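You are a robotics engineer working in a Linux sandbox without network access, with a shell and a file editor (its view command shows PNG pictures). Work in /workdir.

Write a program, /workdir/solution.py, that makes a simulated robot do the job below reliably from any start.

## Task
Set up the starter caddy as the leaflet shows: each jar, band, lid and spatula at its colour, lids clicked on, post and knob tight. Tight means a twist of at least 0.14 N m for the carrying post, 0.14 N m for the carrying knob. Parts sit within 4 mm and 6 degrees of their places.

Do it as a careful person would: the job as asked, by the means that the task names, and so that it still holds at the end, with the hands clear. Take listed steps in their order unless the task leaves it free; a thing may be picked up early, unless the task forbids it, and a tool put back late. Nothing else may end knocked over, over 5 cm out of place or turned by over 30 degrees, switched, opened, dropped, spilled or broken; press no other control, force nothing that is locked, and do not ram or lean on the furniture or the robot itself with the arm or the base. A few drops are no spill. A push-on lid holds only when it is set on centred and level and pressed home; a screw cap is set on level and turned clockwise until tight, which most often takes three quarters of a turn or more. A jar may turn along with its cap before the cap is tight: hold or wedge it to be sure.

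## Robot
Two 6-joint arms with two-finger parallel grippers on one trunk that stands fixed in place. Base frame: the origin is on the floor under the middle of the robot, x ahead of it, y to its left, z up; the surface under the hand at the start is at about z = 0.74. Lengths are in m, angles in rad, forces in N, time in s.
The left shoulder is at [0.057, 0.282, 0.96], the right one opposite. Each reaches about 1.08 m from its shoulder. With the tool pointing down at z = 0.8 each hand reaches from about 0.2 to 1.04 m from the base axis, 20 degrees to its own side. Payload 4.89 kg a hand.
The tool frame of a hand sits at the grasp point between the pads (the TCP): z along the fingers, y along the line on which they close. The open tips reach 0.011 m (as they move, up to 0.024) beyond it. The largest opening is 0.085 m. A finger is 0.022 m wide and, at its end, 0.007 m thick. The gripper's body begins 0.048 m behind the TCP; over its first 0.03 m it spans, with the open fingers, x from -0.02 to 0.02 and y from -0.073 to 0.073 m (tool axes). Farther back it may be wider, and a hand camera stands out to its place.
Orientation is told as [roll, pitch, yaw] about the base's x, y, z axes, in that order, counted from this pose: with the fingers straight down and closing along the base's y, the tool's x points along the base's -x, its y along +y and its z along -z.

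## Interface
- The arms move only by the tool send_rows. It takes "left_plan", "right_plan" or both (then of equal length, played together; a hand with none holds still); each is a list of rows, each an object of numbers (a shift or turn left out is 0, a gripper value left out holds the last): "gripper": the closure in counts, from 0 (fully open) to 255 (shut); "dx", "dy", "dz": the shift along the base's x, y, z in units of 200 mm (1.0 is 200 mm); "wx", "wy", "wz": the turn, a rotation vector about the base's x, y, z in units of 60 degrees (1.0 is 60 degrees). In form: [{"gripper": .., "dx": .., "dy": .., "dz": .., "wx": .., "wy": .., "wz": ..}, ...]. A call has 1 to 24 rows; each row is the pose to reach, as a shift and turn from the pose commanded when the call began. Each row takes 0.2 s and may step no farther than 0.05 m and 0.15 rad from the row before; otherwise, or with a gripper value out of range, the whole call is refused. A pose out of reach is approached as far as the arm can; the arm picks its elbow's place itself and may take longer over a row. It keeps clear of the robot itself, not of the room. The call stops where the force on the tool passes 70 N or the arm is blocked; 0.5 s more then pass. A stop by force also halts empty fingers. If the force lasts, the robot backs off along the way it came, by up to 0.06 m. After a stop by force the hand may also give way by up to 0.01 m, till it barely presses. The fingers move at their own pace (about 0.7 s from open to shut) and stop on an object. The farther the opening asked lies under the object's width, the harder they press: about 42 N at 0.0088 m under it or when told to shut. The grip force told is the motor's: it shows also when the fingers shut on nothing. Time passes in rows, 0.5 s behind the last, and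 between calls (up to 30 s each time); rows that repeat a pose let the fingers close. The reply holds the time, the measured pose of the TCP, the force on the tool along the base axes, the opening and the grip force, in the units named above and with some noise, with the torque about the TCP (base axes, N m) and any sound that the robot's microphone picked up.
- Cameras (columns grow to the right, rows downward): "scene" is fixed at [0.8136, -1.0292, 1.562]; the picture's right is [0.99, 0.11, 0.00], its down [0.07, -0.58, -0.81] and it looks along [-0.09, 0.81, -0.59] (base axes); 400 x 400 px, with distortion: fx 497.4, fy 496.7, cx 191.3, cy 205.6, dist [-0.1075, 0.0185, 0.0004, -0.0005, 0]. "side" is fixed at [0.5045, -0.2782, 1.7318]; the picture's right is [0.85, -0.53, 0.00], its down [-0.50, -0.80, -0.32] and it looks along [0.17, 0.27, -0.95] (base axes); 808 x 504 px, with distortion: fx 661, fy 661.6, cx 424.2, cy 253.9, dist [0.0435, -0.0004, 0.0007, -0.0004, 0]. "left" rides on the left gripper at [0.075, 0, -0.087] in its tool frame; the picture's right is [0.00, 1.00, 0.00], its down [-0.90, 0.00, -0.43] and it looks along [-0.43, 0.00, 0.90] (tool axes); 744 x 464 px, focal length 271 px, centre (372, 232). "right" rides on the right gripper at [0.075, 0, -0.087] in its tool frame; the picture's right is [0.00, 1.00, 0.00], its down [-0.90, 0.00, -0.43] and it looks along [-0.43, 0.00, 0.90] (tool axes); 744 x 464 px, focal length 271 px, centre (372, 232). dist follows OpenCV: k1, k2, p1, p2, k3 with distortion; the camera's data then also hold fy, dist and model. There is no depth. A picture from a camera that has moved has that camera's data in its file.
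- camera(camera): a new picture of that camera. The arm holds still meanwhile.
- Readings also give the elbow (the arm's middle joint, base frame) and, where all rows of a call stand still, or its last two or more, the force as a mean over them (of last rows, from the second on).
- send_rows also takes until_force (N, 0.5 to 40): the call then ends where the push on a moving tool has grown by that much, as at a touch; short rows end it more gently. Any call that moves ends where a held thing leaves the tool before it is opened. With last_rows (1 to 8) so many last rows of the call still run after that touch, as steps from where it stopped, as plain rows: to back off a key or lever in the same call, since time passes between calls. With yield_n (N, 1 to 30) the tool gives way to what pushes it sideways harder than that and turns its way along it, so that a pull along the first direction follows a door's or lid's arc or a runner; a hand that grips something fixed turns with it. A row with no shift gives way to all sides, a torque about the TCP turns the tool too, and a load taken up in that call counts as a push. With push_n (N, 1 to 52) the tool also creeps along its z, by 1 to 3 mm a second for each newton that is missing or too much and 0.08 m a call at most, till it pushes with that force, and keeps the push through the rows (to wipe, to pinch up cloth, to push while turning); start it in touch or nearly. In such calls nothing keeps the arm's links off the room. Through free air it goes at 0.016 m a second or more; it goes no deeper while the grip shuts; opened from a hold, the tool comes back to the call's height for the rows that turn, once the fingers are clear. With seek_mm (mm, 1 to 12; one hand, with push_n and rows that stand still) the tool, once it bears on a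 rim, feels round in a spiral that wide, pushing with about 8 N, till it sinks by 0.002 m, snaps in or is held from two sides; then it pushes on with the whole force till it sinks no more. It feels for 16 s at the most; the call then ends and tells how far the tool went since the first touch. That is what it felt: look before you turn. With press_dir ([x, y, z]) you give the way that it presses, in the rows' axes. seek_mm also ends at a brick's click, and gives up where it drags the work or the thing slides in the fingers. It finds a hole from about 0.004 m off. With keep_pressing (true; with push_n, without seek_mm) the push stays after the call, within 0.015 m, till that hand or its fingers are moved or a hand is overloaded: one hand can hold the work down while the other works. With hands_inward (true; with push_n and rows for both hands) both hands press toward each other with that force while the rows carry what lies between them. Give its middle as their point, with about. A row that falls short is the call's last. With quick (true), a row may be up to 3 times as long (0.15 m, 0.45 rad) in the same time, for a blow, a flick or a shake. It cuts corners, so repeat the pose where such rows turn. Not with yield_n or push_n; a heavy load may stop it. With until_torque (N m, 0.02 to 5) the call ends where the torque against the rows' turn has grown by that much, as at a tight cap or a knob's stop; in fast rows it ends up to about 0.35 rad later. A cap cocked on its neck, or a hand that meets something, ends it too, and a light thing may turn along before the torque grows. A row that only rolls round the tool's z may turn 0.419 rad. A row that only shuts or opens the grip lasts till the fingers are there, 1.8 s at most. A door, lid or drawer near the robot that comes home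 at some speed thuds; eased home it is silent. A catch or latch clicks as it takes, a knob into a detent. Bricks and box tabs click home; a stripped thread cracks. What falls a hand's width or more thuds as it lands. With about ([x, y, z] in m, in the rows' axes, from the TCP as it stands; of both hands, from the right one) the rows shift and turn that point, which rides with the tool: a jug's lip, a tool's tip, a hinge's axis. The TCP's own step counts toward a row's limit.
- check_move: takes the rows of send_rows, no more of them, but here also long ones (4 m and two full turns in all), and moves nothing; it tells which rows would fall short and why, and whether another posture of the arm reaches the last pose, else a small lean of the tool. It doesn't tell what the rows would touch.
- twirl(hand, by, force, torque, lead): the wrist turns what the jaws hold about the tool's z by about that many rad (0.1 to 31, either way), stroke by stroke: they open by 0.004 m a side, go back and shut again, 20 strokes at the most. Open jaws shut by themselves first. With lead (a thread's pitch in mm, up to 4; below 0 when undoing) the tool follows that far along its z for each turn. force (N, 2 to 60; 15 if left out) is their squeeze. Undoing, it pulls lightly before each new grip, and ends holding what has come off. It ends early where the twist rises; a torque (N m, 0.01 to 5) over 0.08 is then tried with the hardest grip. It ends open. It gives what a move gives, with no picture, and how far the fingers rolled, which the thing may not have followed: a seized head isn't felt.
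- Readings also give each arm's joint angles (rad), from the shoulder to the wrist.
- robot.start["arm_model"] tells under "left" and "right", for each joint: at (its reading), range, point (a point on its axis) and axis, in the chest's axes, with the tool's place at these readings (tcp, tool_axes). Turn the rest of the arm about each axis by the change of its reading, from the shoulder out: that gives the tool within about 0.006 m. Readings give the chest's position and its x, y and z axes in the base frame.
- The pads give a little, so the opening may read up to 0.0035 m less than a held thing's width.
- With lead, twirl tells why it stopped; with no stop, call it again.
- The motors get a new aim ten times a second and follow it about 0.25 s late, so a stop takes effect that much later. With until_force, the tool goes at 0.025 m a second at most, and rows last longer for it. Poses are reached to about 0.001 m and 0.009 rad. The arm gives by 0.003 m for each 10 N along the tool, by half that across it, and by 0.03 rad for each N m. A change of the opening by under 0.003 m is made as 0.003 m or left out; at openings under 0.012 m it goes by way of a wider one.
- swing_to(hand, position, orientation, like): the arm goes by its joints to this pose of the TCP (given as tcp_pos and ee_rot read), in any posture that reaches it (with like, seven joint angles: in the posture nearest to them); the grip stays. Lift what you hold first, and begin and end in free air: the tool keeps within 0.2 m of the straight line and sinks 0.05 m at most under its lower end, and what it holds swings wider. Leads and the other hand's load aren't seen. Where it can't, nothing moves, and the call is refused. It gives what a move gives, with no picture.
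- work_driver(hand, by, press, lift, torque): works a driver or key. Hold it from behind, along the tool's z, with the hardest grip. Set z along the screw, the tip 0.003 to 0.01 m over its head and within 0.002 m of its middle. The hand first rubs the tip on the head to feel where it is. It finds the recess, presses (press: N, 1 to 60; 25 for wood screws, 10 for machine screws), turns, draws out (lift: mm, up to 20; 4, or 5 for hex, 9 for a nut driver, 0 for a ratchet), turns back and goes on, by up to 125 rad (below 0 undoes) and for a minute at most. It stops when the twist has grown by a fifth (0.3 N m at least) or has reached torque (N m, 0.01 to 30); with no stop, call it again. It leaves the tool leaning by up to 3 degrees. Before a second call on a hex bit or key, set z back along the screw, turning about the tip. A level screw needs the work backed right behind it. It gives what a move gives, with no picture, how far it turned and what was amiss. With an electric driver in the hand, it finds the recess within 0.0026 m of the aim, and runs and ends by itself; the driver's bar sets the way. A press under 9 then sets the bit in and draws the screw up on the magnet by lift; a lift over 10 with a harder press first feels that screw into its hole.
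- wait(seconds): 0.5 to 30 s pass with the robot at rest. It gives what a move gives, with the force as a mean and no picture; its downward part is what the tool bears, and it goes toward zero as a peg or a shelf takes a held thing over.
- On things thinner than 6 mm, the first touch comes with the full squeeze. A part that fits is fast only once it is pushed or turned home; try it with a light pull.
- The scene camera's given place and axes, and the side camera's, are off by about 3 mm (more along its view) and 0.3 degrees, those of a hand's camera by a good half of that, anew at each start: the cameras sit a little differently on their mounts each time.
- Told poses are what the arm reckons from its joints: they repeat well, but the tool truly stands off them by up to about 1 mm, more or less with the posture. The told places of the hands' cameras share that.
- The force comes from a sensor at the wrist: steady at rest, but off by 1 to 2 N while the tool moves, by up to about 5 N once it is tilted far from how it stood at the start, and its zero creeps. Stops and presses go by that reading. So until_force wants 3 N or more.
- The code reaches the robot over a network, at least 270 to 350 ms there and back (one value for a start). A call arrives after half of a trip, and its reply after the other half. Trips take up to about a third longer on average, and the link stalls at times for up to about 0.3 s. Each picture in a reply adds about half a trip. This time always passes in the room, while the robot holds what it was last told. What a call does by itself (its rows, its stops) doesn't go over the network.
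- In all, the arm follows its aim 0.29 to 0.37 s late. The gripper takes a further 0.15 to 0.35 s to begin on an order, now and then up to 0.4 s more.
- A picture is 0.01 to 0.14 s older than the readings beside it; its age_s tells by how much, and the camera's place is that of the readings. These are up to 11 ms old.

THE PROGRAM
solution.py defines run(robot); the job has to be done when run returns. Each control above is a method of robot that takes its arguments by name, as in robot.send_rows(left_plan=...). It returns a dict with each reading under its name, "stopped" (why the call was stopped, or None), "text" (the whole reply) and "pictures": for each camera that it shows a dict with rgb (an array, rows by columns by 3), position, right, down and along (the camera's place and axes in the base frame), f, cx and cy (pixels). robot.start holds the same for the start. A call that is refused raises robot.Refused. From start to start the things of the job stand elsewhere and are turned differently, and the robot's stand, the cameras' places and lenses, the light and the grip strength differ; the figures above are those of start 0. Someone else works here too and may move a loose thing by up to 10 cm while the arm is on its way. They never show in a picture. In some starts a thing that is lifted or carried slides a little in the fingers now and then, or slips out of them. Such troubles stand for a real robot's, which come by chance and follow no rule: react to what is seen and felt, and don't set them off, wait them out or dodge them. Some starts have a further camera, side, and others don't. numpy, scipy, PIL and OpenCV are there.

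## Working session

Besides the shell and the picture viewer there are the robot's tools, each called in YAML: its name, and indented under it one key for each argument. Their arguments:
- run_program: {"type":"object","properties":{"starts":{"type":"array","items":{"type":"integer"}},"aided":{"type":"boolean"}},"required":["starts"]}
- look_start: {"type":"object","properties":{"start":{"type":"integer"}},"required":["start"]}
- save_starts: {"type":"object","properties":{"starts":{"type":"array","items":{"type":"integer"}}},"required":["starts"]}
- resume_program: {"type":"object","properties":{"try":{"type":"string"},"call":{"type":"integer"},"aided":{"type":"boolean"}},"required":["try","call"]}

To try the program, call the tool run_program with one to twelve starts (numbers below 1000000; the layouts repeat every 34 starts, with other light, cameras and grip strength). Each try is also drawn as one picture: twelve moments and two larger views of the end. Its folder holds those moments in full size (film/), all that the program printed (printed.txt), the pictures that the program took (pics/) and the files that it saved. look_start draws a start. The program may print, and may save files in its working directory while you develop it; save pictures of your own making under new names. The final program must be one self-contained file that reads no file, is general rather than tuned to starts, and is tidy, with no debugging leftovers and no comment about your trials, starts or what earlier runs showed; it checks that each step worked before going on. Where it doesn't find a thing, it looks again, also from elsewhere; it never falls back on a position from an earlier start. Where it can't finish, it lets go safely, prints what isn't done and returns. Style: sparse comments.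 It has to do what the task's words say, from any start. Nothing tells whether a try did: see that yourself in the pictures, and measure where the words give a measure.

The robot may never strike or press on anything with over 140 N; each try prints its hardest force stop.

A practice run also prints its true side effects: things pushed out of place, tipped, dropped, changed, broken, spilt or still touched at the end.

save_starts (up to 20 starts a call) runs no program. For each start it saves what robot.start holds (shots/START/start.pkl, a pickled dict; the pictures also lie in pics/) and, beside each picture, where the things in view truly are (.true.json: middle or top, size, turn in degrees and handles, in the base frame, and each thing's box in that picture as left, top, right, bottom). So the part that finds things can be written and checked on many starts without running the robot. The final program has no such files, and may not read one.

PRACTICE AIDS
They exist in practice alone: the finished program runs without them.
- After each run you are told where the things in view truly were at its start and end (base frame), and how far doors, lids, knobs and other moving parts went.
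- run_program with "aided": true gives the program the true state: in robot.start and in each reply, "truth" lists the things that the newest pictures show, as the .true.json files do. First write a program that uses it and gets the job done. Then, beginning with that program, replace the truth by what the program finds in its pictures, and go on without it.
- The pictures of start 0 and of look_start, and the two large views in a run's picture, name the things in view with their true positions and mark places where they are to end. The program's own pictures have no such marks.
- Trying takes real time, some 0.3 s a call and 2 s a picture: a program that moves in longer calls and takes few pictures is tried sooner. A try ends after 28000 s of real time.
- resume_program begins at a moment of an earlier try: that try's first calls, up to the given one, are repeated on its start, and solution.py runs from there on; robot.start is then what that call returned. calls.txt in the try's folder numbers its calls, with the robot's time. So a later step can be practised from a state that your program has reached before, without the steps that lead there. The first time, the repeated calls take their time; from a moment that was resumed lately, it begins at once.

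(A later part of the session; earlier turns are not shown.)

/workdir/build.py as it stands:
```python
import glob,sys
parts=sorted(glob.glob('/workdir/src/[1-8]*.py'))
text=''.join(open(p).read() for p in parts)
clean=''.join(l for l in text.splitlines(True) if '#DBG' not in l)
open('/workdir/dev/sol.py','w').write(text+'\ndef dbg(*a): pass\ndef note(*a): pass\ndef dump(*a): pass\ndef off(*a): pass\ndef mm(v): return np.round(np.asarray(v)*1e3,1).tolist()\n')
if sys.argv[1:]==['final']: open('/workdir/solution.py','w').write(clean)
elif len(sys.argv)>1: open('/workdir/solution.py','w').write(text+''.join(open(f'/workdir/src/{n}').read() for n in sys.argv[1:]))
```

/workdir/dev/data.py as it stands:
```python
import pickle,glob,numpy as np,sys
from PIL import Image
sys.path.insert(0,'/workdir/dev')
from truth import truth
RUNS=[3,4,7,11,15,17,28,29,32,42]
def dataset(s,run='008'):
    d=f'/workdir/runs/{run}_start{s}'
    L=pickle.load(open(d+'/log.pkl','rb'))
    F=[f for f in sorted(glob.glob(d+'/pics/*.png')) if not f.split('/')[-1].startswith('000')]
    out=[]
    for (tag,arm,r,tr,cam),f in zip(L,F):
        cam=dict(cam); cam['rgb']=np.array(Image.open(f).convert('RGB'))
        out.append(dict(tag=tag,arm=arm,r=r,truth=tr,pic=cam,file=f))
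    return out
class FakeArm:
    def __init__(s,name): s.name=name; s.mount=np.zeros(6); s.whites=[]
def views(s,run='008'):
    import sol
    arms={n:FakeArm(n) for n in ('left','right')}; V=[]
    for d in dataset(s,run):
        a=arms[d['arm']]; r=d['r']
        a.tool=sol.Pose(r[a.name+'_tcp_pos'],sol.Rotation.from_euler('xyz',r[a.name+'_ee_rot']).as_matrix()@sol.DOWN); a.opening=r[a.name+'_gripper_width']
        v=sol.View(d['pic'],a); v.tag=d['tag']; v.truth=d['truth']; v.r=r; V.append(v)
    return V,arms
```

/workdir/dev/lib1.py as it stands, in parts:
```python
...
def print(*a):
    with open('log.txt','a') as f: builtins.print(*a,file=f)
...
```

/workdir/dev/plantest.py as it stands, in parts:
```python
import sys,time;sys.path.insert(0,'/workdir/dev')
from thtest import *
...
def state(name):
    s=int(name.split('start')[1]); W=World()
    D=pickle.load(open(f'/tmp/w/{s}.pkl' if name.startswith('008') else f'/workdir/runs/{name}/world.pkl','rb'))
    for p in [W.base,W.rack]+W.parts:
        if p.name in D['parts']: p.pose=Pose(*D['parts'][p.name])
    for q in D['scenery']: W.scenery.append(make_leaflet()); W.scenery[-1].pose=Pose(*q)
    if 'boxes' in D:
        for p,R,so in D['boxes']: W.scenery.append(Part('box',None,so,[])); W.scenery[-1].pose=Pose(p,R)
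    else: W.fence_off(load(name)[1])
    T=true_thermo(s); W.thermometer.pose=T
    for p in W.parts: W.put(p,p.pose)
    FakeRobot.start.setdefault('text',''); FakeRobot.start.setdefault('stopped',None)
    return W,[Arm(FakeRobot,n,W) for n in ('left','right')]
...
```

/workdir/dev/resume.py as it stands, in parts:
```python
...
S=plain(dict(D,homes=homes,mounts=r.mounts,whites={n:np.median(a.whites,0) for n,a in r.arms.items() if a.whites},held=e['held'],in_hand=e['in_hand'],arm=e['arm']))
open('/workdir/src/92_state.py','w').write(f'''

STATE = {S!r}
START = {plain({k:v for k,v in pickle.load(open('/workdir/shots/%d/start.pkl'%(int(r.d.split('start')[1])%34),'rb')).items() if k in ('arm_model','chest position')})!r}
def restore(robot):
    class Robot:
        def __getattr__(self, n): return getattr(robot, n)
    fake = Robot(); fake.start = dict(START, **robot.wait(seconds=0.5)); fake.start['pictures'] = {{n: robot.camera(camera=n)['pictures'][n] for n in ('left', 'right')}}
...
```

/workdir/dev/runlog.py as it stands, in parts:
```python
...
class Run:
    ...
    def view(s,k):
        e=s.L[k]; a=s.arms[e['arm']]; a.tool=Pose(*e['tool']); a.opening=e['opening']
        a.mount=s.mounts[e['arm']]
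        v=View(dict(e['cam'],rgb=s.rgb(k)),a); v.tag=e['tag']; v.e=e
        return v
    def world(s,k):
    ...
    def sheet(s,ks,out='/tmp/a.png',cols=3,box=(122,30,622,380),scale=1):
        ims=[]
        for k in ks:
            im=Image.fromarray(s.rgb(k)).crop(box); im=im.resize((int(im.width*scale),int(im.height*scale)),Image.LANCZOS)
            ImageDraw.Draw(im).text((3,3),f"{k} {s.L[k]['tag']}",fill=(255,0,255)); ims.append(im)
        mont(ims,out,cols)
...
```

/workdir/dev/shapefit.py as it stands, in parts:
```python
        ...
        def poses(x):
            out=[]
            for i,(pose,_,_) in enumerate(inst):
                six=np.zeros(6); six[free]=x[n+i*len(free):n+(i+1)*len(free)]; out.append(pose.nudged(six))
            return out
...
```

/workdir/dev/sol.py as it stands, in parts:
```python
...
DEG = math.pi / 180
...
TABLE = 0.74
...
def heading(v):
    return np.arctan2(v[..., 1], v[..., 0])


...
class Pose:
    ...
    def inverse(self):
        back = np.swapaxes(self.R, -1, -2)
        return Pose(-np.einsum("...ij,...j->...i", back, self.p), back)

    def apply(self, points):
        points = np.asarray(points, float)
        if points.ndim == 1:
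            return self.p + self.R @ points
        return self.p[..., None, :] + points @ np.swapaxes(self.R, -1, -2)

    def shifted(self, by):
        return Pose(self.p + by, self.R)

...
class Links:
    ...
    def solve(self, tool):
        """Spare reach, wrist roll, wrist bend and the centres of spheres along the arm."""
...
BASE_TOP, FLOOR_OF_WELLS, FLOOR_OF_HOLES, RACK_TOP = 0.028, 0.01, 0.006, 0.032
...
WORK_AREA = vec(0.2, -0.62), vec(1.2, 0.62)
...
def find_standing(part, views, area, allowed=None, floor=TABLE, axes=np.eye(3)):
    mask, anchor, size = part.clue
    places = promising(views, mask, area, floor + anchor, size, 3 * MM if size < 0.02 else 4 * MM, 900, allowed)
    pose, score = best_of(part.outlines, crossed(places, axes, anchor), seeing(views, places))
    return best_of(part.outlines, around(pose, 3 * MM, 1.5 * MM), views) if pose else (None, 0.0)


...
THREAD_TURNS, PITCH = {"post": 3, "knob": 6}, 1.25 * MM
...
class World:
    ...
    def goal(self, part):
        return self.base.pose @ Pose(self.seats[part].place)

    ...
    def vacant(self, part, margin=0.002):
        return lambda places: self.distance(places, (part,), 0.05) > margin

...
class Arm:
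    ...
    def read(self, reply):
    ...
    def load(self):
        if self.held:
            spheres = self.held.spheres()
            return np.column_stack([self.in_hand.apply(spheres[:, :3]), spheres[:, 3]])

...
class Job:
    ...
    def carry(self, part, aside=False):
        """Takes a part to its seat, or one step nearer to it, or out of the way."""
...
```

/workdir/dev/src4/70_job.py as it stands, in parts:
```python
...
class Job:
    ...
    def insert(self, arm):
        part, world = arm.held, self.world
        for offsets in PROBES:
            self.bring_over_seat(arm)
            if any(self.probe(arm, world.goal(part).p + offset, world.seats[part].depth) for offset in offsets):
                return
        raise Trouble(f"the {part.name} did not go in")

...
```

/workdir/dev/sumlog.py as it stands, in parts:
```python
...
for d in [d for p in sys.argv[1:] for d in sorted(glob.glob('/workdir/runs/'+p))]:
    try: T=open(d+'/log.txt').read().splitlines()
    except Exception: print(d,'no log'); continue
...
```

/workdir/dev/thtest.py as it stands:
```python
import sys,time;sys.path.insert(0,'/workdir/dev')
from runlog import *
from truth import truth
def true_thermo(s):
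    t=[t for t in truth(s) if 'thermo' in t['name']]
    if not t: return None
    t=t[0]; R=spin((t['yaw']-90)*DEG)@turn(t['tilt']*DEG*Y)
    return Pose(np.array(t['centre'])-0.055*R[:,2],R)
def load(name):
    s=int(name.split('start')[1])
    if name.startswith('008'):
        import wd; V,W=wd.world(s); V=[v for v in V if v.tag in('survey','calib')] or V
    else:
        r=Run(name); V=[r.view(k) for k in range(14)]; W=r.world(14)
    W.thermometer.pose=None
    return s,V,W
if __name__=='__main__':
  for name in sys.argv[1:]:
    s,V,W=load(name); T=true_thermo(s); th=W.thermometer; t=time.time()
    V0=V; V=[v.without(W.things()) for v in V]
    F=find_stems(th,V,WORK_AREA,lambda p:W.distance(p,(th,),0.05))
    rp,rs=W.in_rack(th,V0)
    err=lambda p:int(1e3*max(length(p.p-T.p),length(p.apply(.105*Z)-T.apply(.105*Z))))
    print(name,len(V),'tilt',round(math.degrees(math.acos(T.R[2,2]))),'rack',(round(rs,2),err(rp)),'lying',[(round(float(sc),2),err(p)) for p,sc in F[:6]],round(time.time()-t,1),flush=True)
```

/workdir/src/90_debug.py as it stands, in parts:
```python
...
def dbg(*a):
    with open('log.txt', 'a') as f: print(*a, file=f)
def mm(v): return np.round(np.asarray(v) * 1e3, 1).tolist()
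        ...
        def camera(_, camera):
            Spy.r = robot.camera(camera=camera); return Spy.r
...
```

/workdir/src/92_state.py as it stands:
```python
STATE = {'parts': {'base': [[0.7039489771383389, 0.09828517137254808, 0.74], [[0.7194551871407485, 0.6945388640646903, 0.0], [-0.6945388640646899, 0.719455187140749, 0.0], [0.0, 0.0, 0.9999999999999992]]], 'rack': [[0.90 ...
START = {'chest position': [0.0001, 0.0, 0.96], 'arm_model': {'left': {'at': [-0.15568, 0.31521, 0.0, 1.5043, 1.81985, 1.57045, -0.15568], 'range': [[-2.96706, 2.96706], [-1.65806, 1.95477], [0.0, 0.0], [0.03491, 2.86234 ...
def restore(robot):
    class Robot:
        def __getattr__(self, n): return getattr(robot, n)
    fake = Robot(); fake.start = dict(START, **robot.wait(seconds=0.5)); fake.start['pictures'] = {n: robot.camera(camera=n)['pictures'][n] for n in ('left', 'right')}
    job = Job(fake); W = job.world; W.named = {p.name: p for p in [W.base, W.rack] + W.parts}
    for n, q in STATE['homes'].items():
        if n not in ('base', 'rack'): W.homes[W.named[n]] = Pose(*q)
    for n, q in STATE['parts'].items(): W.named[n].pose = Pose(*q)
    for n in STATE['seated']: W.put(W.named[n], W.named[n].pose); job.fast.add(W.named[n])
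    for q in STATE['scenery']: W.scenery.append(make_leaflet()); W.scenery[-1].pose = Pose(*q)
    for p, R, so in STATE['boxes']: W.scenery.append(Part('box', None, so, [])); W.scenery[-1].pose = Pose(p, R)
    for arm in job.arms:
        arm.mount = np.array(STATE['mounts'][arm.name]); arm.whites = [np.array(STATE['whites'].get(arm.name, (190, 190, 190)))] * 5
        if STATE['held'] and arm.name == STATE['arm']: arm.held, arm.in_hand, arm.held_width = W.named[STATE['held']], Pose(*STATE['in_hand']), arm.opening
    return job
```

View /tmp/a.png

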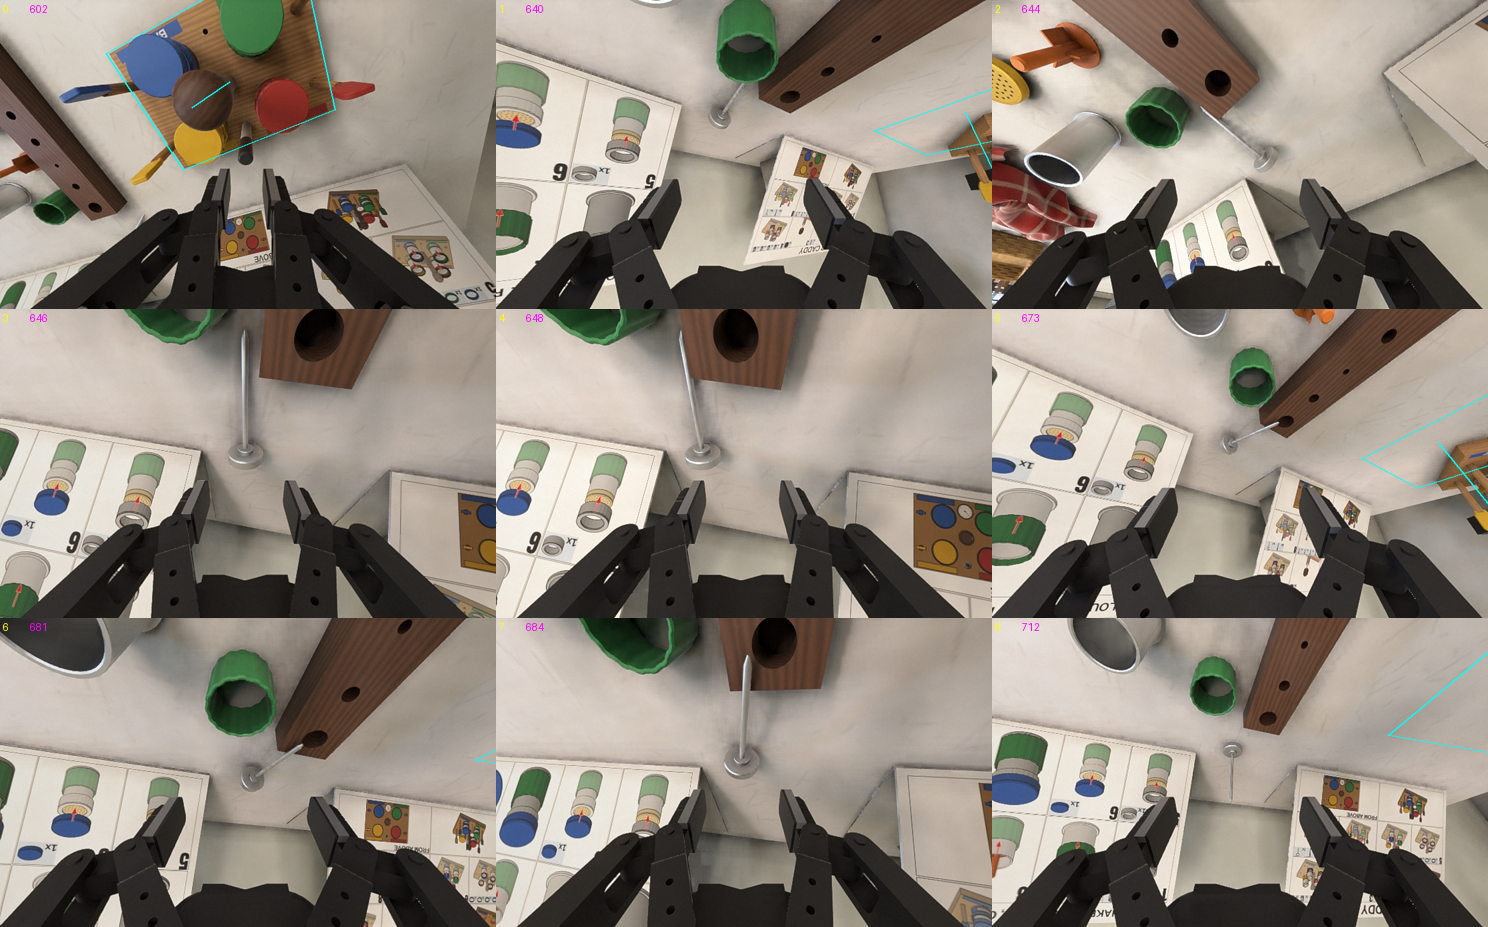

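```bash
cd /workdir && grep "^calib" runs/019_start53/log.txt; grep -n "  base\|confirm" runs/019_start53/log.txt | sed -n '1,200p' | awk -F: '$1<330' | tail -8; cat > dev/resume0.py <<'E'
"""python dev/resume0.py RUN n : state from world.pkl with the first n parts seated"""
import sys,pickle,glob,re,numpy as np
sys.path.insert(0,'/workdir/dev')
from plantest import *
name=sys.argv[1]; n=int(sys.argv[2]); d='/workdir/runs/'+name
W,arms=state(name); D=pickle.load(open(d+'/world.pkl','rb')); homes=dict(D['parts'])
T=open(d+'/log.txt').read()
mounts={a:(np.array(eval(m))/1e3).tolist() for a,m in re.findall(r'calib (\w+) (\[.*?\])',T)}
for p in W.parts[:n]:
    g=W.goal(p).shifted(-THREAD_TURNS.get(p.kind,0)*PITCH*Z); D['parts'][p.name]=(g.p,g.R)
D['seated']=[p.name for p in W.parts[:n]]
def plain(x):
    if isinstance(x,dict): return {a:plain(b) for a,b in x.items()}
    if isinstance(x,(list,tuple)): return [plain(a) for a in x]
    if isinstance(x,(np.ndarray,np.generic)): return x.tolist()
    return x
S=plain(dict(D,homes=homes,mounts=mounts,whites={},held=None,in_hand=None,arm='right'))
old=open('/workdir/src/92_state.py').read()
START=plain({k:v for k,v in pickle.load(open('/workdir/shots/%d/start.pkl'%(int(name.split('start')[1])%34),'rb')).items() if k in ('arm_model','chest position')})
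open('/workdir/src/92_state.py','w').write(f'\n\nSTATE = {S!r}\nSTART = {START!r}\n'+old[old.index('def restore'):])
E
python dev/resume0.py 019_start53 19
cat > src/91_exp.py <<'E'


def run(robot):
    from PIL import Image
    job = restore(robot); W = job.world; n = [0]
    plain = Arm.send
    def chunked(self, poses, opening=None, **options):
        if options or len(poses) < 5: return plain(self, poses, opening, **options)
        for k in range(0, len(poses), 3):
            ok = plain(self, poses[k:k + 3], opening)
            r = robot.camera(camera='scene'); n[0] += 1
            Image.fromarray(r['pictures']['scene']['rgb']).save(f'x{n[0]:03d}.png')
            b = [t['centre'] for t in r.get('truth', []) if 'base' in t['name']]
            sp, ro, be, li = self.links.solve(self.tool)
            dbg('X', n[0], mm(self.tool.p), np.round(self.tool.R[:, 2], 2), self.reply['right_joint angles'], 'elbow', self.reply['right_elbow'], 'knuckle', mm(li[2]), 'base', b, self.reply['right_wrist_force'], self.reply['stopped'])
            if self.reply['stopped'] or n[0] > 50: raise SystemExit
        return ok
    Arm.send = chunked
    try: job.carry(W.thermometer)
    except (SystemExit, Trouble) as e: dbg('end', e)
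E
python build.py 90_debug.py 92_state.py 91_exp.py
```

```text
calib right [0.7, 2.0, -3.3, 1.0, 1.3, 0.4] [633.9, -23.3, 740.0]
calib left [-0.1, -0.2, 1.8, 0.9, 1.2, 0.7] [634.1, -24.6, 740.0]
249:  base 0.82 [-0.0, 0.1] -0.1
250:  confirm yellow spatula 102 0.51 0.84 [-0.2, -0.3, 0.1] [3.4, 6.5] mid [-0.1, 0.1] 0 TRUE-est [0.1, -0.1, -0.1] tilt 0
256:  base 0.87 [0.1, 0.3] -0.0
258:  base 0.88 [0.1, -0.2] -0.0
259:  confirm red spatula 107 0.87 0.84 [0.3, -0.2, 0.1] [3.6, 0.7] mid [0.5, 0.2] -1 TRUE-est [-0.3, -0.4, -0.1] tilt 0
265:  base 0.98 [-0.0, -0.1] -0.0
267:  base 0.92 [-0.0, 0.1] 0.1
268:  confirm pen 112 0.55 0.87 [0.2, -0.3, 0.3] [2.9, 0.5] mid [0.5, 0.0]  TRUE-est [-0.4, -0.0, -0.3] tilt 0
```

resume_program:
  try: "019_start53"
  call: 555
  aided: true

```text
start 53: the program ran to its end; ended at 1441 s after 52 calls; force stops 1, the hardest at 84 N; side effects: caddy probe is still touched; caddy pen is still touched; caddy lid wheat is still touched; caddy knob is still touched; picture: runs/020_start53/film.png
truly, at the start (base frame, m): caddy base middle [0.634, -0.024, 0.76], turned -41.0 degrees; rye starter jar middle [0.459, -0.105, 0.779], turned -108.0 degrees; level band middle [0.703, -0.203, 0.746], turned -42.0 degrees; jar spatula middle [0.801, -0.279, 0.812], turned -45.0 degrees; wheat starter jar middle [0.681, 0.167, 0.779], turned 11.0 degrees; level band middle [0.644, -0.27, 0.746], turned 73.0 degrees; jar spatula middle [0.89, -0.19, 0.812], turned -45.0 degrees; spelt starter jar middle [0.485, 0.088, 0.779], turned 48.0 degrees; level band middle [0.857, -0.013, 0.746], turned -56.0 degrees; jar spatula middle [0.742, -0.338, 0.812], turned -45.0 degrees; barley starter jar middle [0.554, 0.154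, 0.779], turned 27.0 degrees; level band middle [0.795, -0.163, 0.746], turned 12.0 degrees; jar spatula middle [0.831, -0.249, 0.812], turned -45.0 degrees; long thermometer middle [0.993, -0.089, 0.75], turned 84.0 degrees; marker pen middle [0.771, -0.309, 0.81], turned -45.0 degrees; jar lid middle [0.549, 0.311, 0.748], turned 94.0 degrees
truly, at the end (base frame, m): caddy base middle [0.431, 0.042, 0.76], turned -8.0 degrees; rye starter jar middle [0.388, 0.09, 0.789], turned -45.0 degrees; level band middle [0.388, 0.091, 0.796], turned 49.0 degrees; jar spatula middle [0.335, 0.097, 0.812], turned -10.0 degrees; wheat starter jar middle [0.487, 0.075, 0.789], turned 53.0 degrees; level band middle [0.487, 0.075, 0.796], turned 143.0 degrees; jar spatula middle [0.54, 0.069, 0.812], turned -9.0 degrees; spelt starter jar middle [0.377, 0.008, 0.789], turned 62.0 degrees; level band middle [0.377, 0.008, 0.796], turned 6.0 degrees; jar spatula middle [0.323, 0.014, 0.812], turned -7.0 degrees; barley starter jar middle [0.476, -0.007, 0.789], turned 60.0 degrees; level band middle [0.476, -0.007, 0.796], turned 105.0 degrees; jar spatula middle [0.527, -0.014, 0.812], turned -7.0 degrees; long thermometer middle [0.433, 0.096, 0.841], turned 134.0 degrees; marker pen middle [0.435, 0.108, 0.81], turned 4.0 degrees; jar lid middle [0.388, 0.09, 0.823], turned 98.0 degrees
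```

```bash
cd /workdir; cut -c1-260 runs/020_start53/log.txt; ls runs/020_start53
```

```text
thermometer t 1368 right lean 109 w 36.0 54.0 cost 6.6 HALFWAY
X 1 [746.8, -5.8, 908.2] [ 0.09  0.07 -0.99] [0.365, 0.763, 0.0, 1.147, 2.021, 1.539, 0.051] elbow [0.331, -0.309, 1.2677] knuckle [631.6, -58.4, 1137.4] base [[0.634, -0.023, 0.76]] [0.4, -0.5, -1.0] None
X 2 [855.3, -47.8, 877.3] [ 0.26  0.13 -0.96] [0.269, 0.906, 0.0, 1.035, 2.234, 1.511, 0.147] elbow [0.3811, -0.3249, 1.2219] knuckle [699.5, -105.1, 1079.8] base [[0.634, -0.023, 0.76]] [0.2, -0.4, -0.3] None
X 3 [962.0, -90.6, 845.5] [ 0.44  0.13 -0.89] [0.201, 1.112, 0.0, 0.808, 2.398, 1.532, 0.272] elbow [0.432, -0.3371, 1.1482] knuckle [767.8, -139.8, 1014.1] base [[0.634, -0.023, 0.76]] [0.5, -0.2, -0.9] None
X 4 [997.8, -104.7, 835.3] [ 0.5   0.11 -0.86] [0.185, 1.204, 0.0, 0.679, 2.423, 1.553, 0.311] elbow [0.4489, -0.34, 1.1119] knuckle [792.0, -147.3, 991.5] base [[0.634, -0.023, 0.76]] [0.3, -0.4, -0.8] None
X 5 [997.7, -104.5, 835.4] [ 0.5   0.11 -0.86] [0.185, 1.204, 0.0, 0.681, 2.424, 1.555, 0.311] elbow [0.4489, -0.3402, 1.1131] knuckle [791.9, -147.1, 991.6] base [[0.634, -0.023, 0.76]] [0.1, -0.5, -0.7] None
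  sight 0 0.79 0.74 [-1.2, 0.5, 1.2] tilt [979.8, -113.6]
  gripped 35.3 23.7 [0.3, 0.6, 0.1]
  hold 2 0.63 [-0.2, -0.1, -0.0] 1.5 TRUE-est [0.4, 0.3, -0.0] tilt 81
X 6 [1021.8, -69.1, 807.8] [ 0.49  0.11 -0.87] [0.22, 1.415, 0.0, 0.304, 2.243, 1.573, 0.353] elbow [0.4681, -0.3219, 1.0249] knuckle [819.2, -114.0, 967.5] base [[0.634, -0.023, 0.76]] [0.4, -0.1, -0.7] None
X 7 [1016.3, -55.1, 820.0] [ 0.49  0.11 -0.87] [0.236, 1.401, 0.0, 0.304, 2.229, 1.581, 0.367] elbow [0.466, -0.315, 1.0321] knuckle [814.0, -101.4, 979.7] base [[0.634, -0.023, 0.76]] [0.5, -0.7, -1.6] None
X 8 [969.5, -38.6, 822.2] [ 0.48  0.12 -0.87] [0.264, 1.216, 0.0, 0.681, 2.421, 1.581, 0.349] elbow [0.443, -0.3101, 1.108] knuckle [768.5, -90.0, 981.9] base [[0.634, -0.023, 0.76]] [0.3, -1.0, -1.1] None
X 9 [898.5, -14.9, 825.4] [ 0.47  0.14 -0.87] [0.307, 1.052, 0.0, 1.005, 2.573, 1.576, 0.325] elbow [0.41, -0.302, 1.1701] knuckle [701.6, -75.8, 986.9] base [[0.634, -0.023, 0.76]] [0.6, -0.3, -1.5] None
X 10 [828.6, 10.0, 828.7] [ 0.46  0.17 -0.87] [0.36, 0.934, 0.0, 1.239, 2.69, 1.578, 0.311] elbow [0.3769, -0.293, 1.2131] knuckle [634.8, -60.7, 990.0] base [[0.634, -0.023, 0.76]] [0.7, -0.2, -0.7] None
X 11 [757.8, 34.2, 832.0] [ 0.45  0.18 -0.87] [0.421, 0.836, 0.0, 1.428, 2.773, 1.588, 0.298] elbow [0.3451, -0.2852, 1.245] knuckle [568.6, -45.6, 994.6] base [[0.634, -0.023, 0.76]] [1.3, -2.7, -0.8] None
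X 12 [736.1, 39.8, 832.4] [ 0.45  0.19 -0.87] [0.438, 0.808, 0.0, 1.482, 2.8, 1.587, 0.286] elbow [0.3351, -0.283, 1.254] knuckle [548.5, -43.6, 995.0] base [[0.634, -0.023, 0.76]] [4.3, -7.0, -1.7] None
X 13 [665.7, 66.2, 835.8] [ 0.43  0.21 -0.88] [0.513, 0.731, 0.0, 1.618, 2.847, 1.6, 0.302] elbow [0.304, -0.2749, 1.276] knuckle [485.0, -27.4, 1000.6] base [[0.608, -0.003, 0.76]] [6.6, -2.0, -2.2] None
X 14 [594.7, 91.0, 838.2] [ 0.42  0.24 -0.88] [0.595, 0.667, 0.0, 1.744, 2.915, 1.611, 0.316] elbow [0.274, -0.2669, 1.2939] knuckle [419.9, -15.1, 1001.8] base [[0.553, 0.014, 0.76]] [6.6, -1.9, -2.9] None
X 15 [522.2, 115.9, 841.5] [ 0.41  0.27 -0.87] [0.688, 0.614, 0.0, 1.847, 2.974, 1.628, 0.346] elbow [0.2449, -0.2589, 1.3071] knuckle [354.6, -4.0, 1003.0] base [[0.485, 0.035, 0.761]] [3.0, 0.3, -11.4] None
X 16 [476.6, 131.4, 846.8] [ 0.4   0.26 -0.88] [0.759, 0.576, 0.0, 1.876, 2.937, 1.656, 0.353] elbow [0.223, -0.2561, 1.3159] knuckle [316.7, 7.9, 1013.4] base [[0.444, 0.046, 0.76]] [7.3, 0.9, -2.6] None
X 17 [461.4, 125.3, 833.8] [ 0.38  0.25 -0.89] [0.764, 0.576, 0.0, 1.915, 2.957, 1.648, 0.358] elbow [0.2219, -0.255, 1.3159] knuckle [305.9, 1.7, 1004.4] base [[0.433, 0.042, 0.76]] [22.2, 6.4, 30.9] None
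X 18 [459.5, 123.7, 835.3] [ 0.36  0.27 -0.89] [0.756, 0.567, 0.0, 1.922, 2.953, 1.625, 0.36] elbow [0.2211, -0.2579, 1.318] knuckle [307.2, -2.6, 1006.8] base [[0.431, 0.042, 0.76]] [4.4, -3.1, -0.6] stopped in row 3 (right hand): the force on the tool passed
end 
calls.txt
film
film.png
log.txt
pics
printed.txt
solution.py
x001.png
x002.png
x003.png
x004.png
x005.png
x006.png
x007.png
x008.png
x009.png
x010.png
x011.png
x012.png
x013.png
x014.png
x015.png
x016.png
x017.png
x018.png
```

```bash
cd /workdir; grep -v "cand\|^found\|gripped" runs/019_start79/log.txt | head -60 | cut -c1-200
```

```text
base 0.36 leaflets 2
calib right [0.8, -1.0, -3.2, 1.6, -0.8, -0.5] [773.2, 40.6, 740.0]
calib left [0.4, -0.3, 1.9, -1.7, -4.9, -2.6] [772.0, 42.4, 740.0]
cup 0.05 0.17
guess post 0.57 [835.3, -258.0, 740.0]
  locate post [835.2, -258.1, 755.0] [14, 15, 16] 0.49 [772.3, -239.0, 747.0]
  close [14, 15, 16, 17, 18] 0.44 [588.2, -245.8, 745.3] 89 
  locate post [800.0, -220.0, 755.0] [19, 20, 21] 0.38 [595.4, -243.4, 747.2]
  close [19, 20, 21, 22, 23] 0.36 [772.9, -241.9, 744.5] 87 
  locate post [1000.0, -220.0, 755.0] [24, 25, 26] 0.62 [836.3, -258.9, 740.0]
  close [24, 25, 26, 27, 28] 0.61 [836.5, -259.4, 740.0] 0 
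guess blue spatula 0.07 [823.7, -56.9, 746.0]
  locate blue spatula [823.6, -56.7, 783.0] [29, 30, 31] 0.28 [684.6, -180.8, 753.0]
  locate blue spatula [800.0, -20.0, 783.0] [32, 33, 34] 0.14 [545.3, -265.9, 746.0]
  locate blue spatula [800.0, -220.0, 755.0] [35, 36, 37] 0.53 [704.2, -265.1, 744.4]
  close [35, 36, 37, 38, 39] 0.56 [704.8, -262.7, 745.9] 0 TRUE-est [-0.5, 1.7, 0.1] tilt 0
guess yellow spatula 0.12 [720.7, 143.2, 746.0]
  locate yellow spatula [720.7, 143.3, 783.0] [40, 41, 42] 0.1 [809.9, 148.6, 746.0]
  locate yellow spatula [800.0, 180.0, 755.0] [43, 44, 45] 0.16 [692.4, 11.9, 764.1]
  locate yellow spatula [600.0, 180.0, 755.0] [46, 47, 48] 0.22 [669.2, 136.6, 817.0]
  locate yellow spatula [800.0, -20.0, 783.0] [49, 50, 51] 0.16 [546.0, -266.0, 746.0]
  locate yellow spatula [600.0, -20.0, 755.0] [52, 53, 54] 0.14 [709.8, -84.3, 846.8]
  locate yellow spatula [800.0, 380.0, 755.0] [55, 56, 57] 0.1 [724.2, 143.9, 746.0]
  locate yellow spatula [600.0, 380.0, 755.0] [58, 59, 60] 0.07 [721.4, 139.3, 746.0]
  locate yellow spatula [1000.0, 180.0, 755.0] [61, 62, 63] 0.13 [831.1, 79.3, 770.6]
  locate yellow spatula [1000.0, -20.0, 755.0] [64, 65, 66] 0.19 [821.8, -141.9, 754.4]
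  locate yellow spatula [1000.0, 380.0, 755.0] [67, 68, 69] 0.11 [722.8, 144.8, 746.0]
  locate yellow spatula [800.0, -220.0, 755.0] [70, 71, 72] 0.46 [788.2, -259.3, 745.9]
  close [70, 71, 72, 73, 74] 0.49 [789.0, -259.4, 744.4] 2 TRUE-est [2.0, 0.0, 1.6] tilt 0
guess red spatula 0.09 [736.9, -62.0, 746.0]
  locate red spatula [736.6, -61.8, 783.0] [75, 76, 77] 0.14 [551.3, -295.3, 906.6]
  locate red spatula [800.0, -20.0, 783.0] [78, 79, 80] 0.1 [649.0, -263.1, 746.0]
  locate red spatula [600.0, -20.0, 755.0] [81, 82, 83] 0.2 [805.9, 148.4, 746.0]
  locate red spatula [800.0, -220.0, 755.0] [84, 85, 86] 0.69 [660.4, -261.7, 745.0]
  close [84, 85, 86, 87, 88] 0.66 [660.9, -262.1, 745.3] 0 TRUE-est [1.8, -0.6, 0.7] tilt 0
guess thermometer 0.69 [922.4, -81.3, 739.9]
  locate thermometer [937.4, -29.3, 755.0] [89, 90, 91] 0.73 [923.3, -81.0, 741.1]
  close [89, 90, 91, 92, 93] 0.71 [923.3, -81.1, 741.8] 81 TRUE-est [0.2, -0.3, -0.5] tilt 81
post t 500 right lean 0 w 22.0 40.0 cost 0.2 
  sight 94 0.65 0.47 [4.2, -0.7, -0.0] tilt [1.8, -1.6]
  hold 96 0.39 [-0.6, 0.1, -0.0] 0.0 
  hold 97 0.49 [1.6, -0.7, 1.7] 0.2 
  base 0.97 [1.1, -1.8] 0.3
  probe [0.0, 0.0] [0.4, -0.0] 4 True height 0.8 of 9.0 [0.2, 0.1] [0.1, -0.3, 0.7]
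  base 0.9 [0.3, 0.2] 0.0
  confirm post 98 0.17 0.35 [-0.5, 0.6, -0.1] [-0.3, -9.0] mid [0.0, -0.5]  
TROUBLE the post is not in its seat
  locate post [773.3, 40.8, 783.0] [99, 100, 101] 0.51 [608.9, 77.6, 754.2]
  close [99, 100, 101, 102, 103] 0.7 [590.3, 65.2, 750.3] 75 
post t 577 left lean 34 w 22.0 40.0 cost 4.0 
  sight 104 0.69 0.76 [-1.4, 2.5, -1.0] tilt [822.4, 502.0]
  hold 106 0.68 [0.2, -0.0, -0.1] 0.0 
  hold 107 0.68 [0.1, 0.0, 0.0] 0.0 
  base 0.88 [-1.7, 1.8] -0.3
  probe [0.0, 0.0] [-0.1, 0.5] 4 False height -13.2 of 9.0 [-0.1, -0.1] [-1.3, -1.3, 17.7]
  hold 108 0.24 [0.1, -0.3, 0.0] 0.0 
  base 0.89 [-0.1, -0.2] -0.0
  probe [0.0, 0.0] [-0.3, 0.0] 4 False height -13.5 of 9.0 [0.7, 0.0] [-1.2, -0.5, 0.9]
  hold 109 0.27 [-0.1, -0.3, -0.0] 0.0 
  base 0.89 [0.0, 0.2] 0.0
```

```bash
cd /workdir && grep "^found" runs/019_start79/log.txt | tr '\n' ';'; rm -f /tmp/a.png; python - <<'E'
import sys;sys.path.insert(0,'dev')
from runlog import *
np.set_printoptions(precision=3,suppress=True)
r=Run('019_start79'); W=r.world(14); print('rack',W.rack.pose.p,heading(W.rack.pose.R[:,0])/DEG, 'base',W.base.pose.p,heading(W.base.pose.R[:,0])/DEG)
V=[r.view(k) for k in range(14)]
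W2=World(); W2.base.pose=W.base.pose; W2.scenery=[q for q in W.scenery if q.kind=='leaflet']
for part in W2.spatulas:
    pose,score=find_standing(part,V,WORK_AREA,W2.vacant(part),TABLE+FLOOR_OF_HOLES); print(part.name,pose.p,score)
r.sheet(range(14),cols=4,box=(0,0,744,464),scale=0.5)
E
```

```text
found blue spatula 0.05;found green spatula 0.81;found yellow spatula 0.08;found red spatula 0.03;found post 0.34;found pen 0.67;found blue jar 0.75;found green jar 0.68;found yellow jar 0.75;found red jar 0.6;found blue band 0.8;found green band 0.76;found yellow band 0.67;found red band 0.7;found blue lid 0.94;found green lid 0.89;found yellow lid 0.92;found red lid 0.69;found knob 0.97;rack [ 0.512 -0.269  0.74 ] -87.7956122204399 base [0.772 0.042 0.74 ] -85.68612916484632
blue spatula [ 0.701 -0.258  0.746] 0.41540751875282306
green spatula [ 0.578 -0.264  0.746] 0.4997074237950138
yellow spatula [ 0.782 -0.252  0.746] 0.4783610480098866
red spatula [ 0.659 -0.257  0.746] 0.33081272713063714
```

View /tmp/a.png

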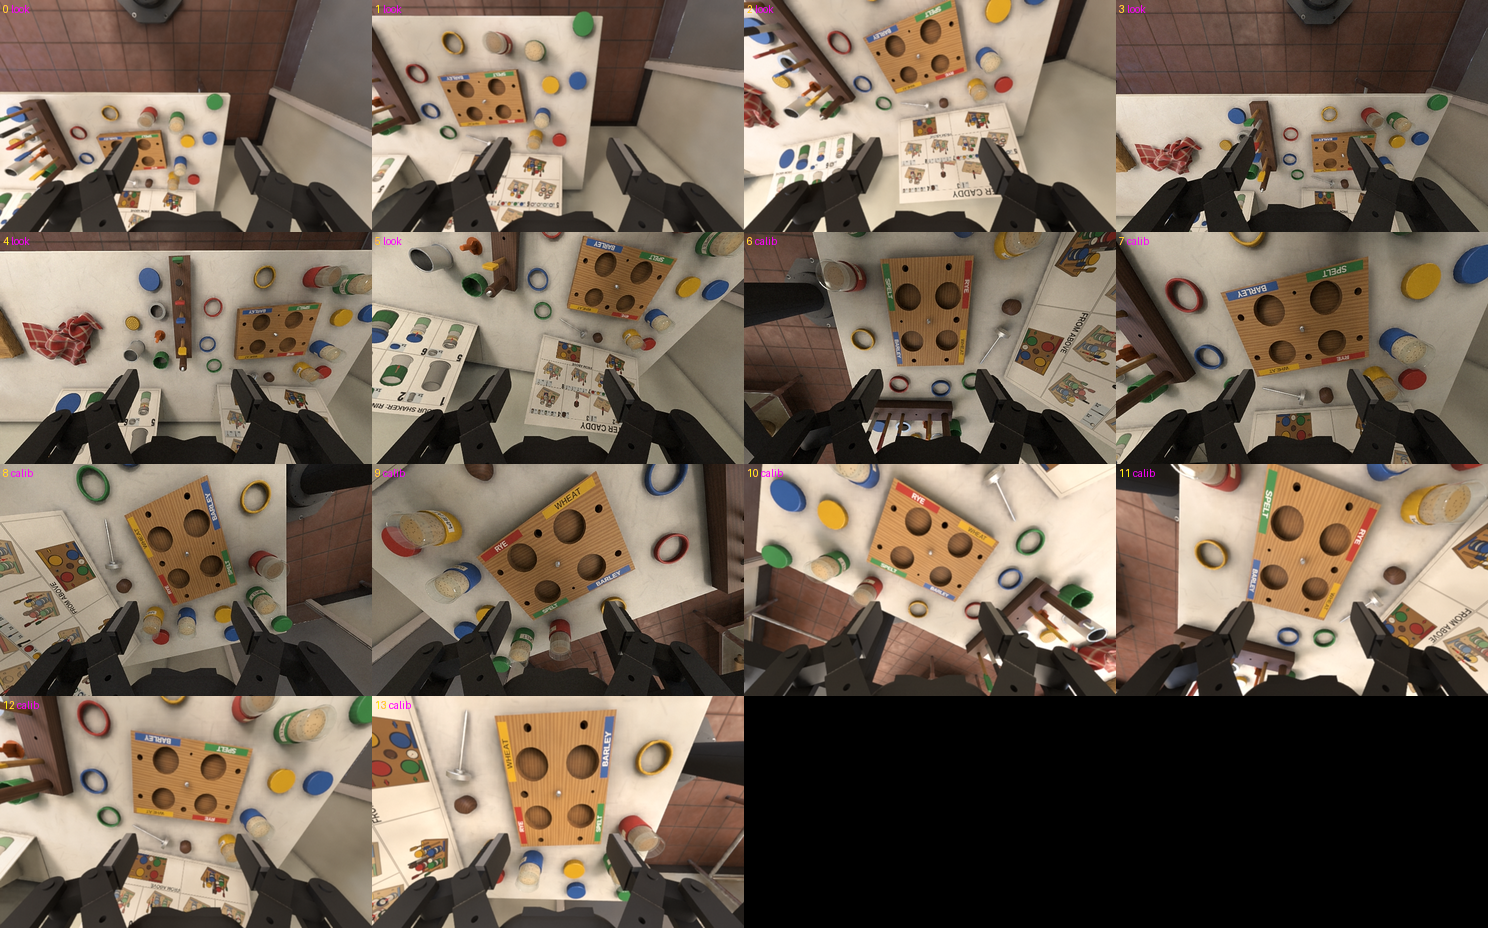

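```bash
cd /workdir; ls runs | tr '\n' ' '; grep -v "cand\|^found\|  base" runs/019_start50/log.txt | awk '/^blue lid t/{f=1} f' | head -40 | cut -c1-200; grep "^found" runs/019_start50/log.txt | tr '\n' ';'
```

```text
003_start0 004_start2 005_start12 007_start0 008_start11 008_start15 008_start17 008_start28 008_start29 008_start3 008_start32 008_start4 008_start42 008_start7 009_start29 010_start1 010_start2 010_start29 010_start5 011_start2 012_start12 012_start2 012_start6 013_start35 013_start37 013_start38 013_start43 013_start48 013_start54 013_start56 013_start58 013_start61 013_start65 013_start66 013_start68 014_start35 015_start35 015_start37 016_start35 017_start35 018_start35 019_start39 019_start50 019_start52 019_start53 019_start59 019_start60 019_start67 019_start71 019_start72 019_start76 019_start79 019_start96 020_start53 blue lid t 899 right lean 0 w 55.0 73.0 cost 1.8 
  sight 64 0.73 0.39 [-0.1, -0.4, 0.0] tilt [0.0, 0.0]
  gripped 59.7 28.9 [-0.2, -0.1, 0.1]
TROUBLE the blue lid was not between the fingers
  locate blue lid [821.9, -383.6, 755.0] [65, 66, 67] 0.75 [820.5, -382.7, 740.0]
  close [65, 66, 67, 68, 69] 0.74 [820.5, -382.4, 740.0] 0 
    missing red lid
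blue lid t 939 right lean 0 w 55.0 73.0 cost 2.1 
  sight 70 0.75 0.55 [1.2, 0.0, 0.0] tilt [0.0, 0.0]
  gripped 59.7 28.7 [0.1, -0.1, 0.2]
TROUBLE the blue lid was not between the fingers
  locate blue lid [821.7, -382.4, 755.0] [71, 72, 73] 0.74 [819.7, -383.1, 740.0]
  close [71, 72, 73, 74, 75] 0.73 [820.0, -383.6, 740.0] 0 
    missing red lid
blue lid t 980 right lean 22 w 55.0 73.0 cost 4.2 
  sight 76 0.8 0.48 [0.9, -0.9, 0.0] tilt [0.0, 0.0]
  gripped 60.0 28.4 [-0.1, -0.1, -0.0]
TROUBLE the blue lid was not between the fingers
  locate blue lid [820.8, -384.5, 755.0] [77, 78, 79] 0.75 [821.1, -383.9, 740.0]
  close [77, 78, 79, 80, 81] 0.74 [821.0, -383.2, 740.0] 0 
blue lid t 1016 right lean 30 w 55.0 73.0 cost 4.6 
  sight 82 0.81 0.53 [0.3, -2.6, 0.0] tilt [0.0, 0.0]
  gripped 59.7 28.7 [-0.1, -0.1, 0.7]
TROUBLE the blue lid was not between the fingers
green lid t 1036 right lean 15 w 55.0 73.0 cost 2.6 
  sight 83 0.89 0.98 [0.4, -1.1, 0.0] tilt [0.0, 0.0]
  gripped 54.7 24.7 [-0.1, -0.2, -0.2]
  hold 84 0.86 [-0.4, -0.9, -0.0] 0.0 
  hold 85 0.88 [-0.0, -0.3, 0.0] 0.0 
  probe [0.0, 0.0] [0.3, 0.3] 4 True height -0.1 of 11.7 [0.8, 0.1] [0.3, 0.3, 1.0]
  confirm green lid 86 0.86 0.89 [-0.2, 0.1, -0.2] [4.9, 1.0] mid [-0.1, -0.0]  
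 fasten green lid t 1076 right lean 0 cost 0.7
    ! 1088 right ['heard: snap', 'stopped in row 22 (right hand): the force on the tool changed by as much as was asked; the commanded pose now ']
  press 20 [0.2, 0.4, -6.6] heard: snap
  confirm green lid 88 0.71 0.61 [-0.4, 0.3, -0.6] [4.1, -0.3] mid [-0.5, 0.0]  
yellow lid t 1090 right lean 0 w 55.0 73.0 cost 1.7 
  sight 89 0.89 0.82 [0.0, -0.8, 0.0] tilt [0.0, 0.0]
  gripped 54.0 24.2 [-0.1, 0.3, 0.2]
  hold 90 0.83 [-0.0, -1.0, 0.1] 0.0 
  hold 91 0.88 [0.0, -0.2, 0.0] 0.0 
found blue spatula 0.79;found green spatula 0.7;found yellow spatula 0.8;found red spatula 0.73;found post 0.84;found pen 0.8;found blue jar 0.7;found green jar 0.8;found yellow jar 0.75;found red jar 0.77;found blue band 0.92;found green band 0.86;found yellow band 0.57;found red band 0.64;found blue lid 0.96;found green lid 0.86;found yellow lid 0.87;found red lid 0.8;found knob 0.98;
```

```bash
cd /workdir && grep -n "blue lid\|missing" runs/019_start50/log.txt | head; rm -f /tmp/a.png; python - <<'E'
import sys;sys.path.insert(0,'dev')
from runlog import *
np.set_printoptions(precision=3,suppress=True)
r=Run('019_start50'); W=r.world(14); print('rack',W.rack.pose.p,heading(W.rack.pose.R[:,0])/DEG, 'base',W.base.pose.p,heading(W.base.pose.R[:,0])/DEG)
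last=None
for k,e in enumerate(r.L):
    q=e['world']['parts'].get('blue lid')
    if q is not None and (last is None or np.linalg.norm(q[0]-last)>0.004): print(k,e['tag'],q[0]); last=q[0]
V=[r.view(k) for k in range(14)]
for q in W.scenery: print(q.kind,W.rack.pose.inverse().apply(q.pose.p),q.solids)
print(W.rack.pose.inverse().apply(W.lids[0].pose.p))
r.sheet([0,1,2,3,4,5,64,65],cols=4,box=(0,0,744,464),scale=0.5)
E
```

```text
19:found blue lid 0.96
162:blue lid t 899 right lean 0 w 55.0 73.0 cost 1.8 
165:TROUBLE the blue lid was not between the fingers
175:  locate blue lid [821.9, -383.6, 755.0] [65, 66, 67] 0.75 [820.5, -382.7, 740.0]
186:    missing red lid
187:blue lid t 939 right lean 0 w 55.0 73.0 cost 2.1 
190:TROUBLE the blue lid was not between the fingers
200:  locate blue lid [821.7, -382.4, 755.0] [71, 72, 73] 0.74 [819.7, -383.1, 740.0]
211:    missing red lid
212:blue lid t 980 right lean 22 w 55.0 73.0 cost 4.2 
rack [ 0.913 -0.134  0.74 ] -48.71274645986312 base [0.643 0.015 0.74 ] -37.78079097980106
14 look [ 0.822 -0.383  0.74 ]
112 sight blue lid [ 0.818 -0.381  0.74 ]
194 sight blue lid [ 0.813 -0.379  0.74 ]
217 sight blue lid [ 0.815 -0.383  0.74 ]
223 sight blue lid [ 0.814 -0.379  0.74 ]
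leaflet [-0.336  0.217  0.131] [((0.21, 0.1515), -0.17, 0)]
leaflet [0.284 0.262 0.131] [((0.21, 0.1515), -0.17, 0)]
box [-0.     0.843  0.   ] [((1.5, 0.5), 0, 1.5)]
box [ 0.16  -0.095  0.   ] [((0.1, np.float64(0.10507228010669982)), 0, 0.07)]
box [0.097 0.03  0.   ] [(0.026, 0, 0.04)]
[ 0.127 -0.233  0.   ]
```

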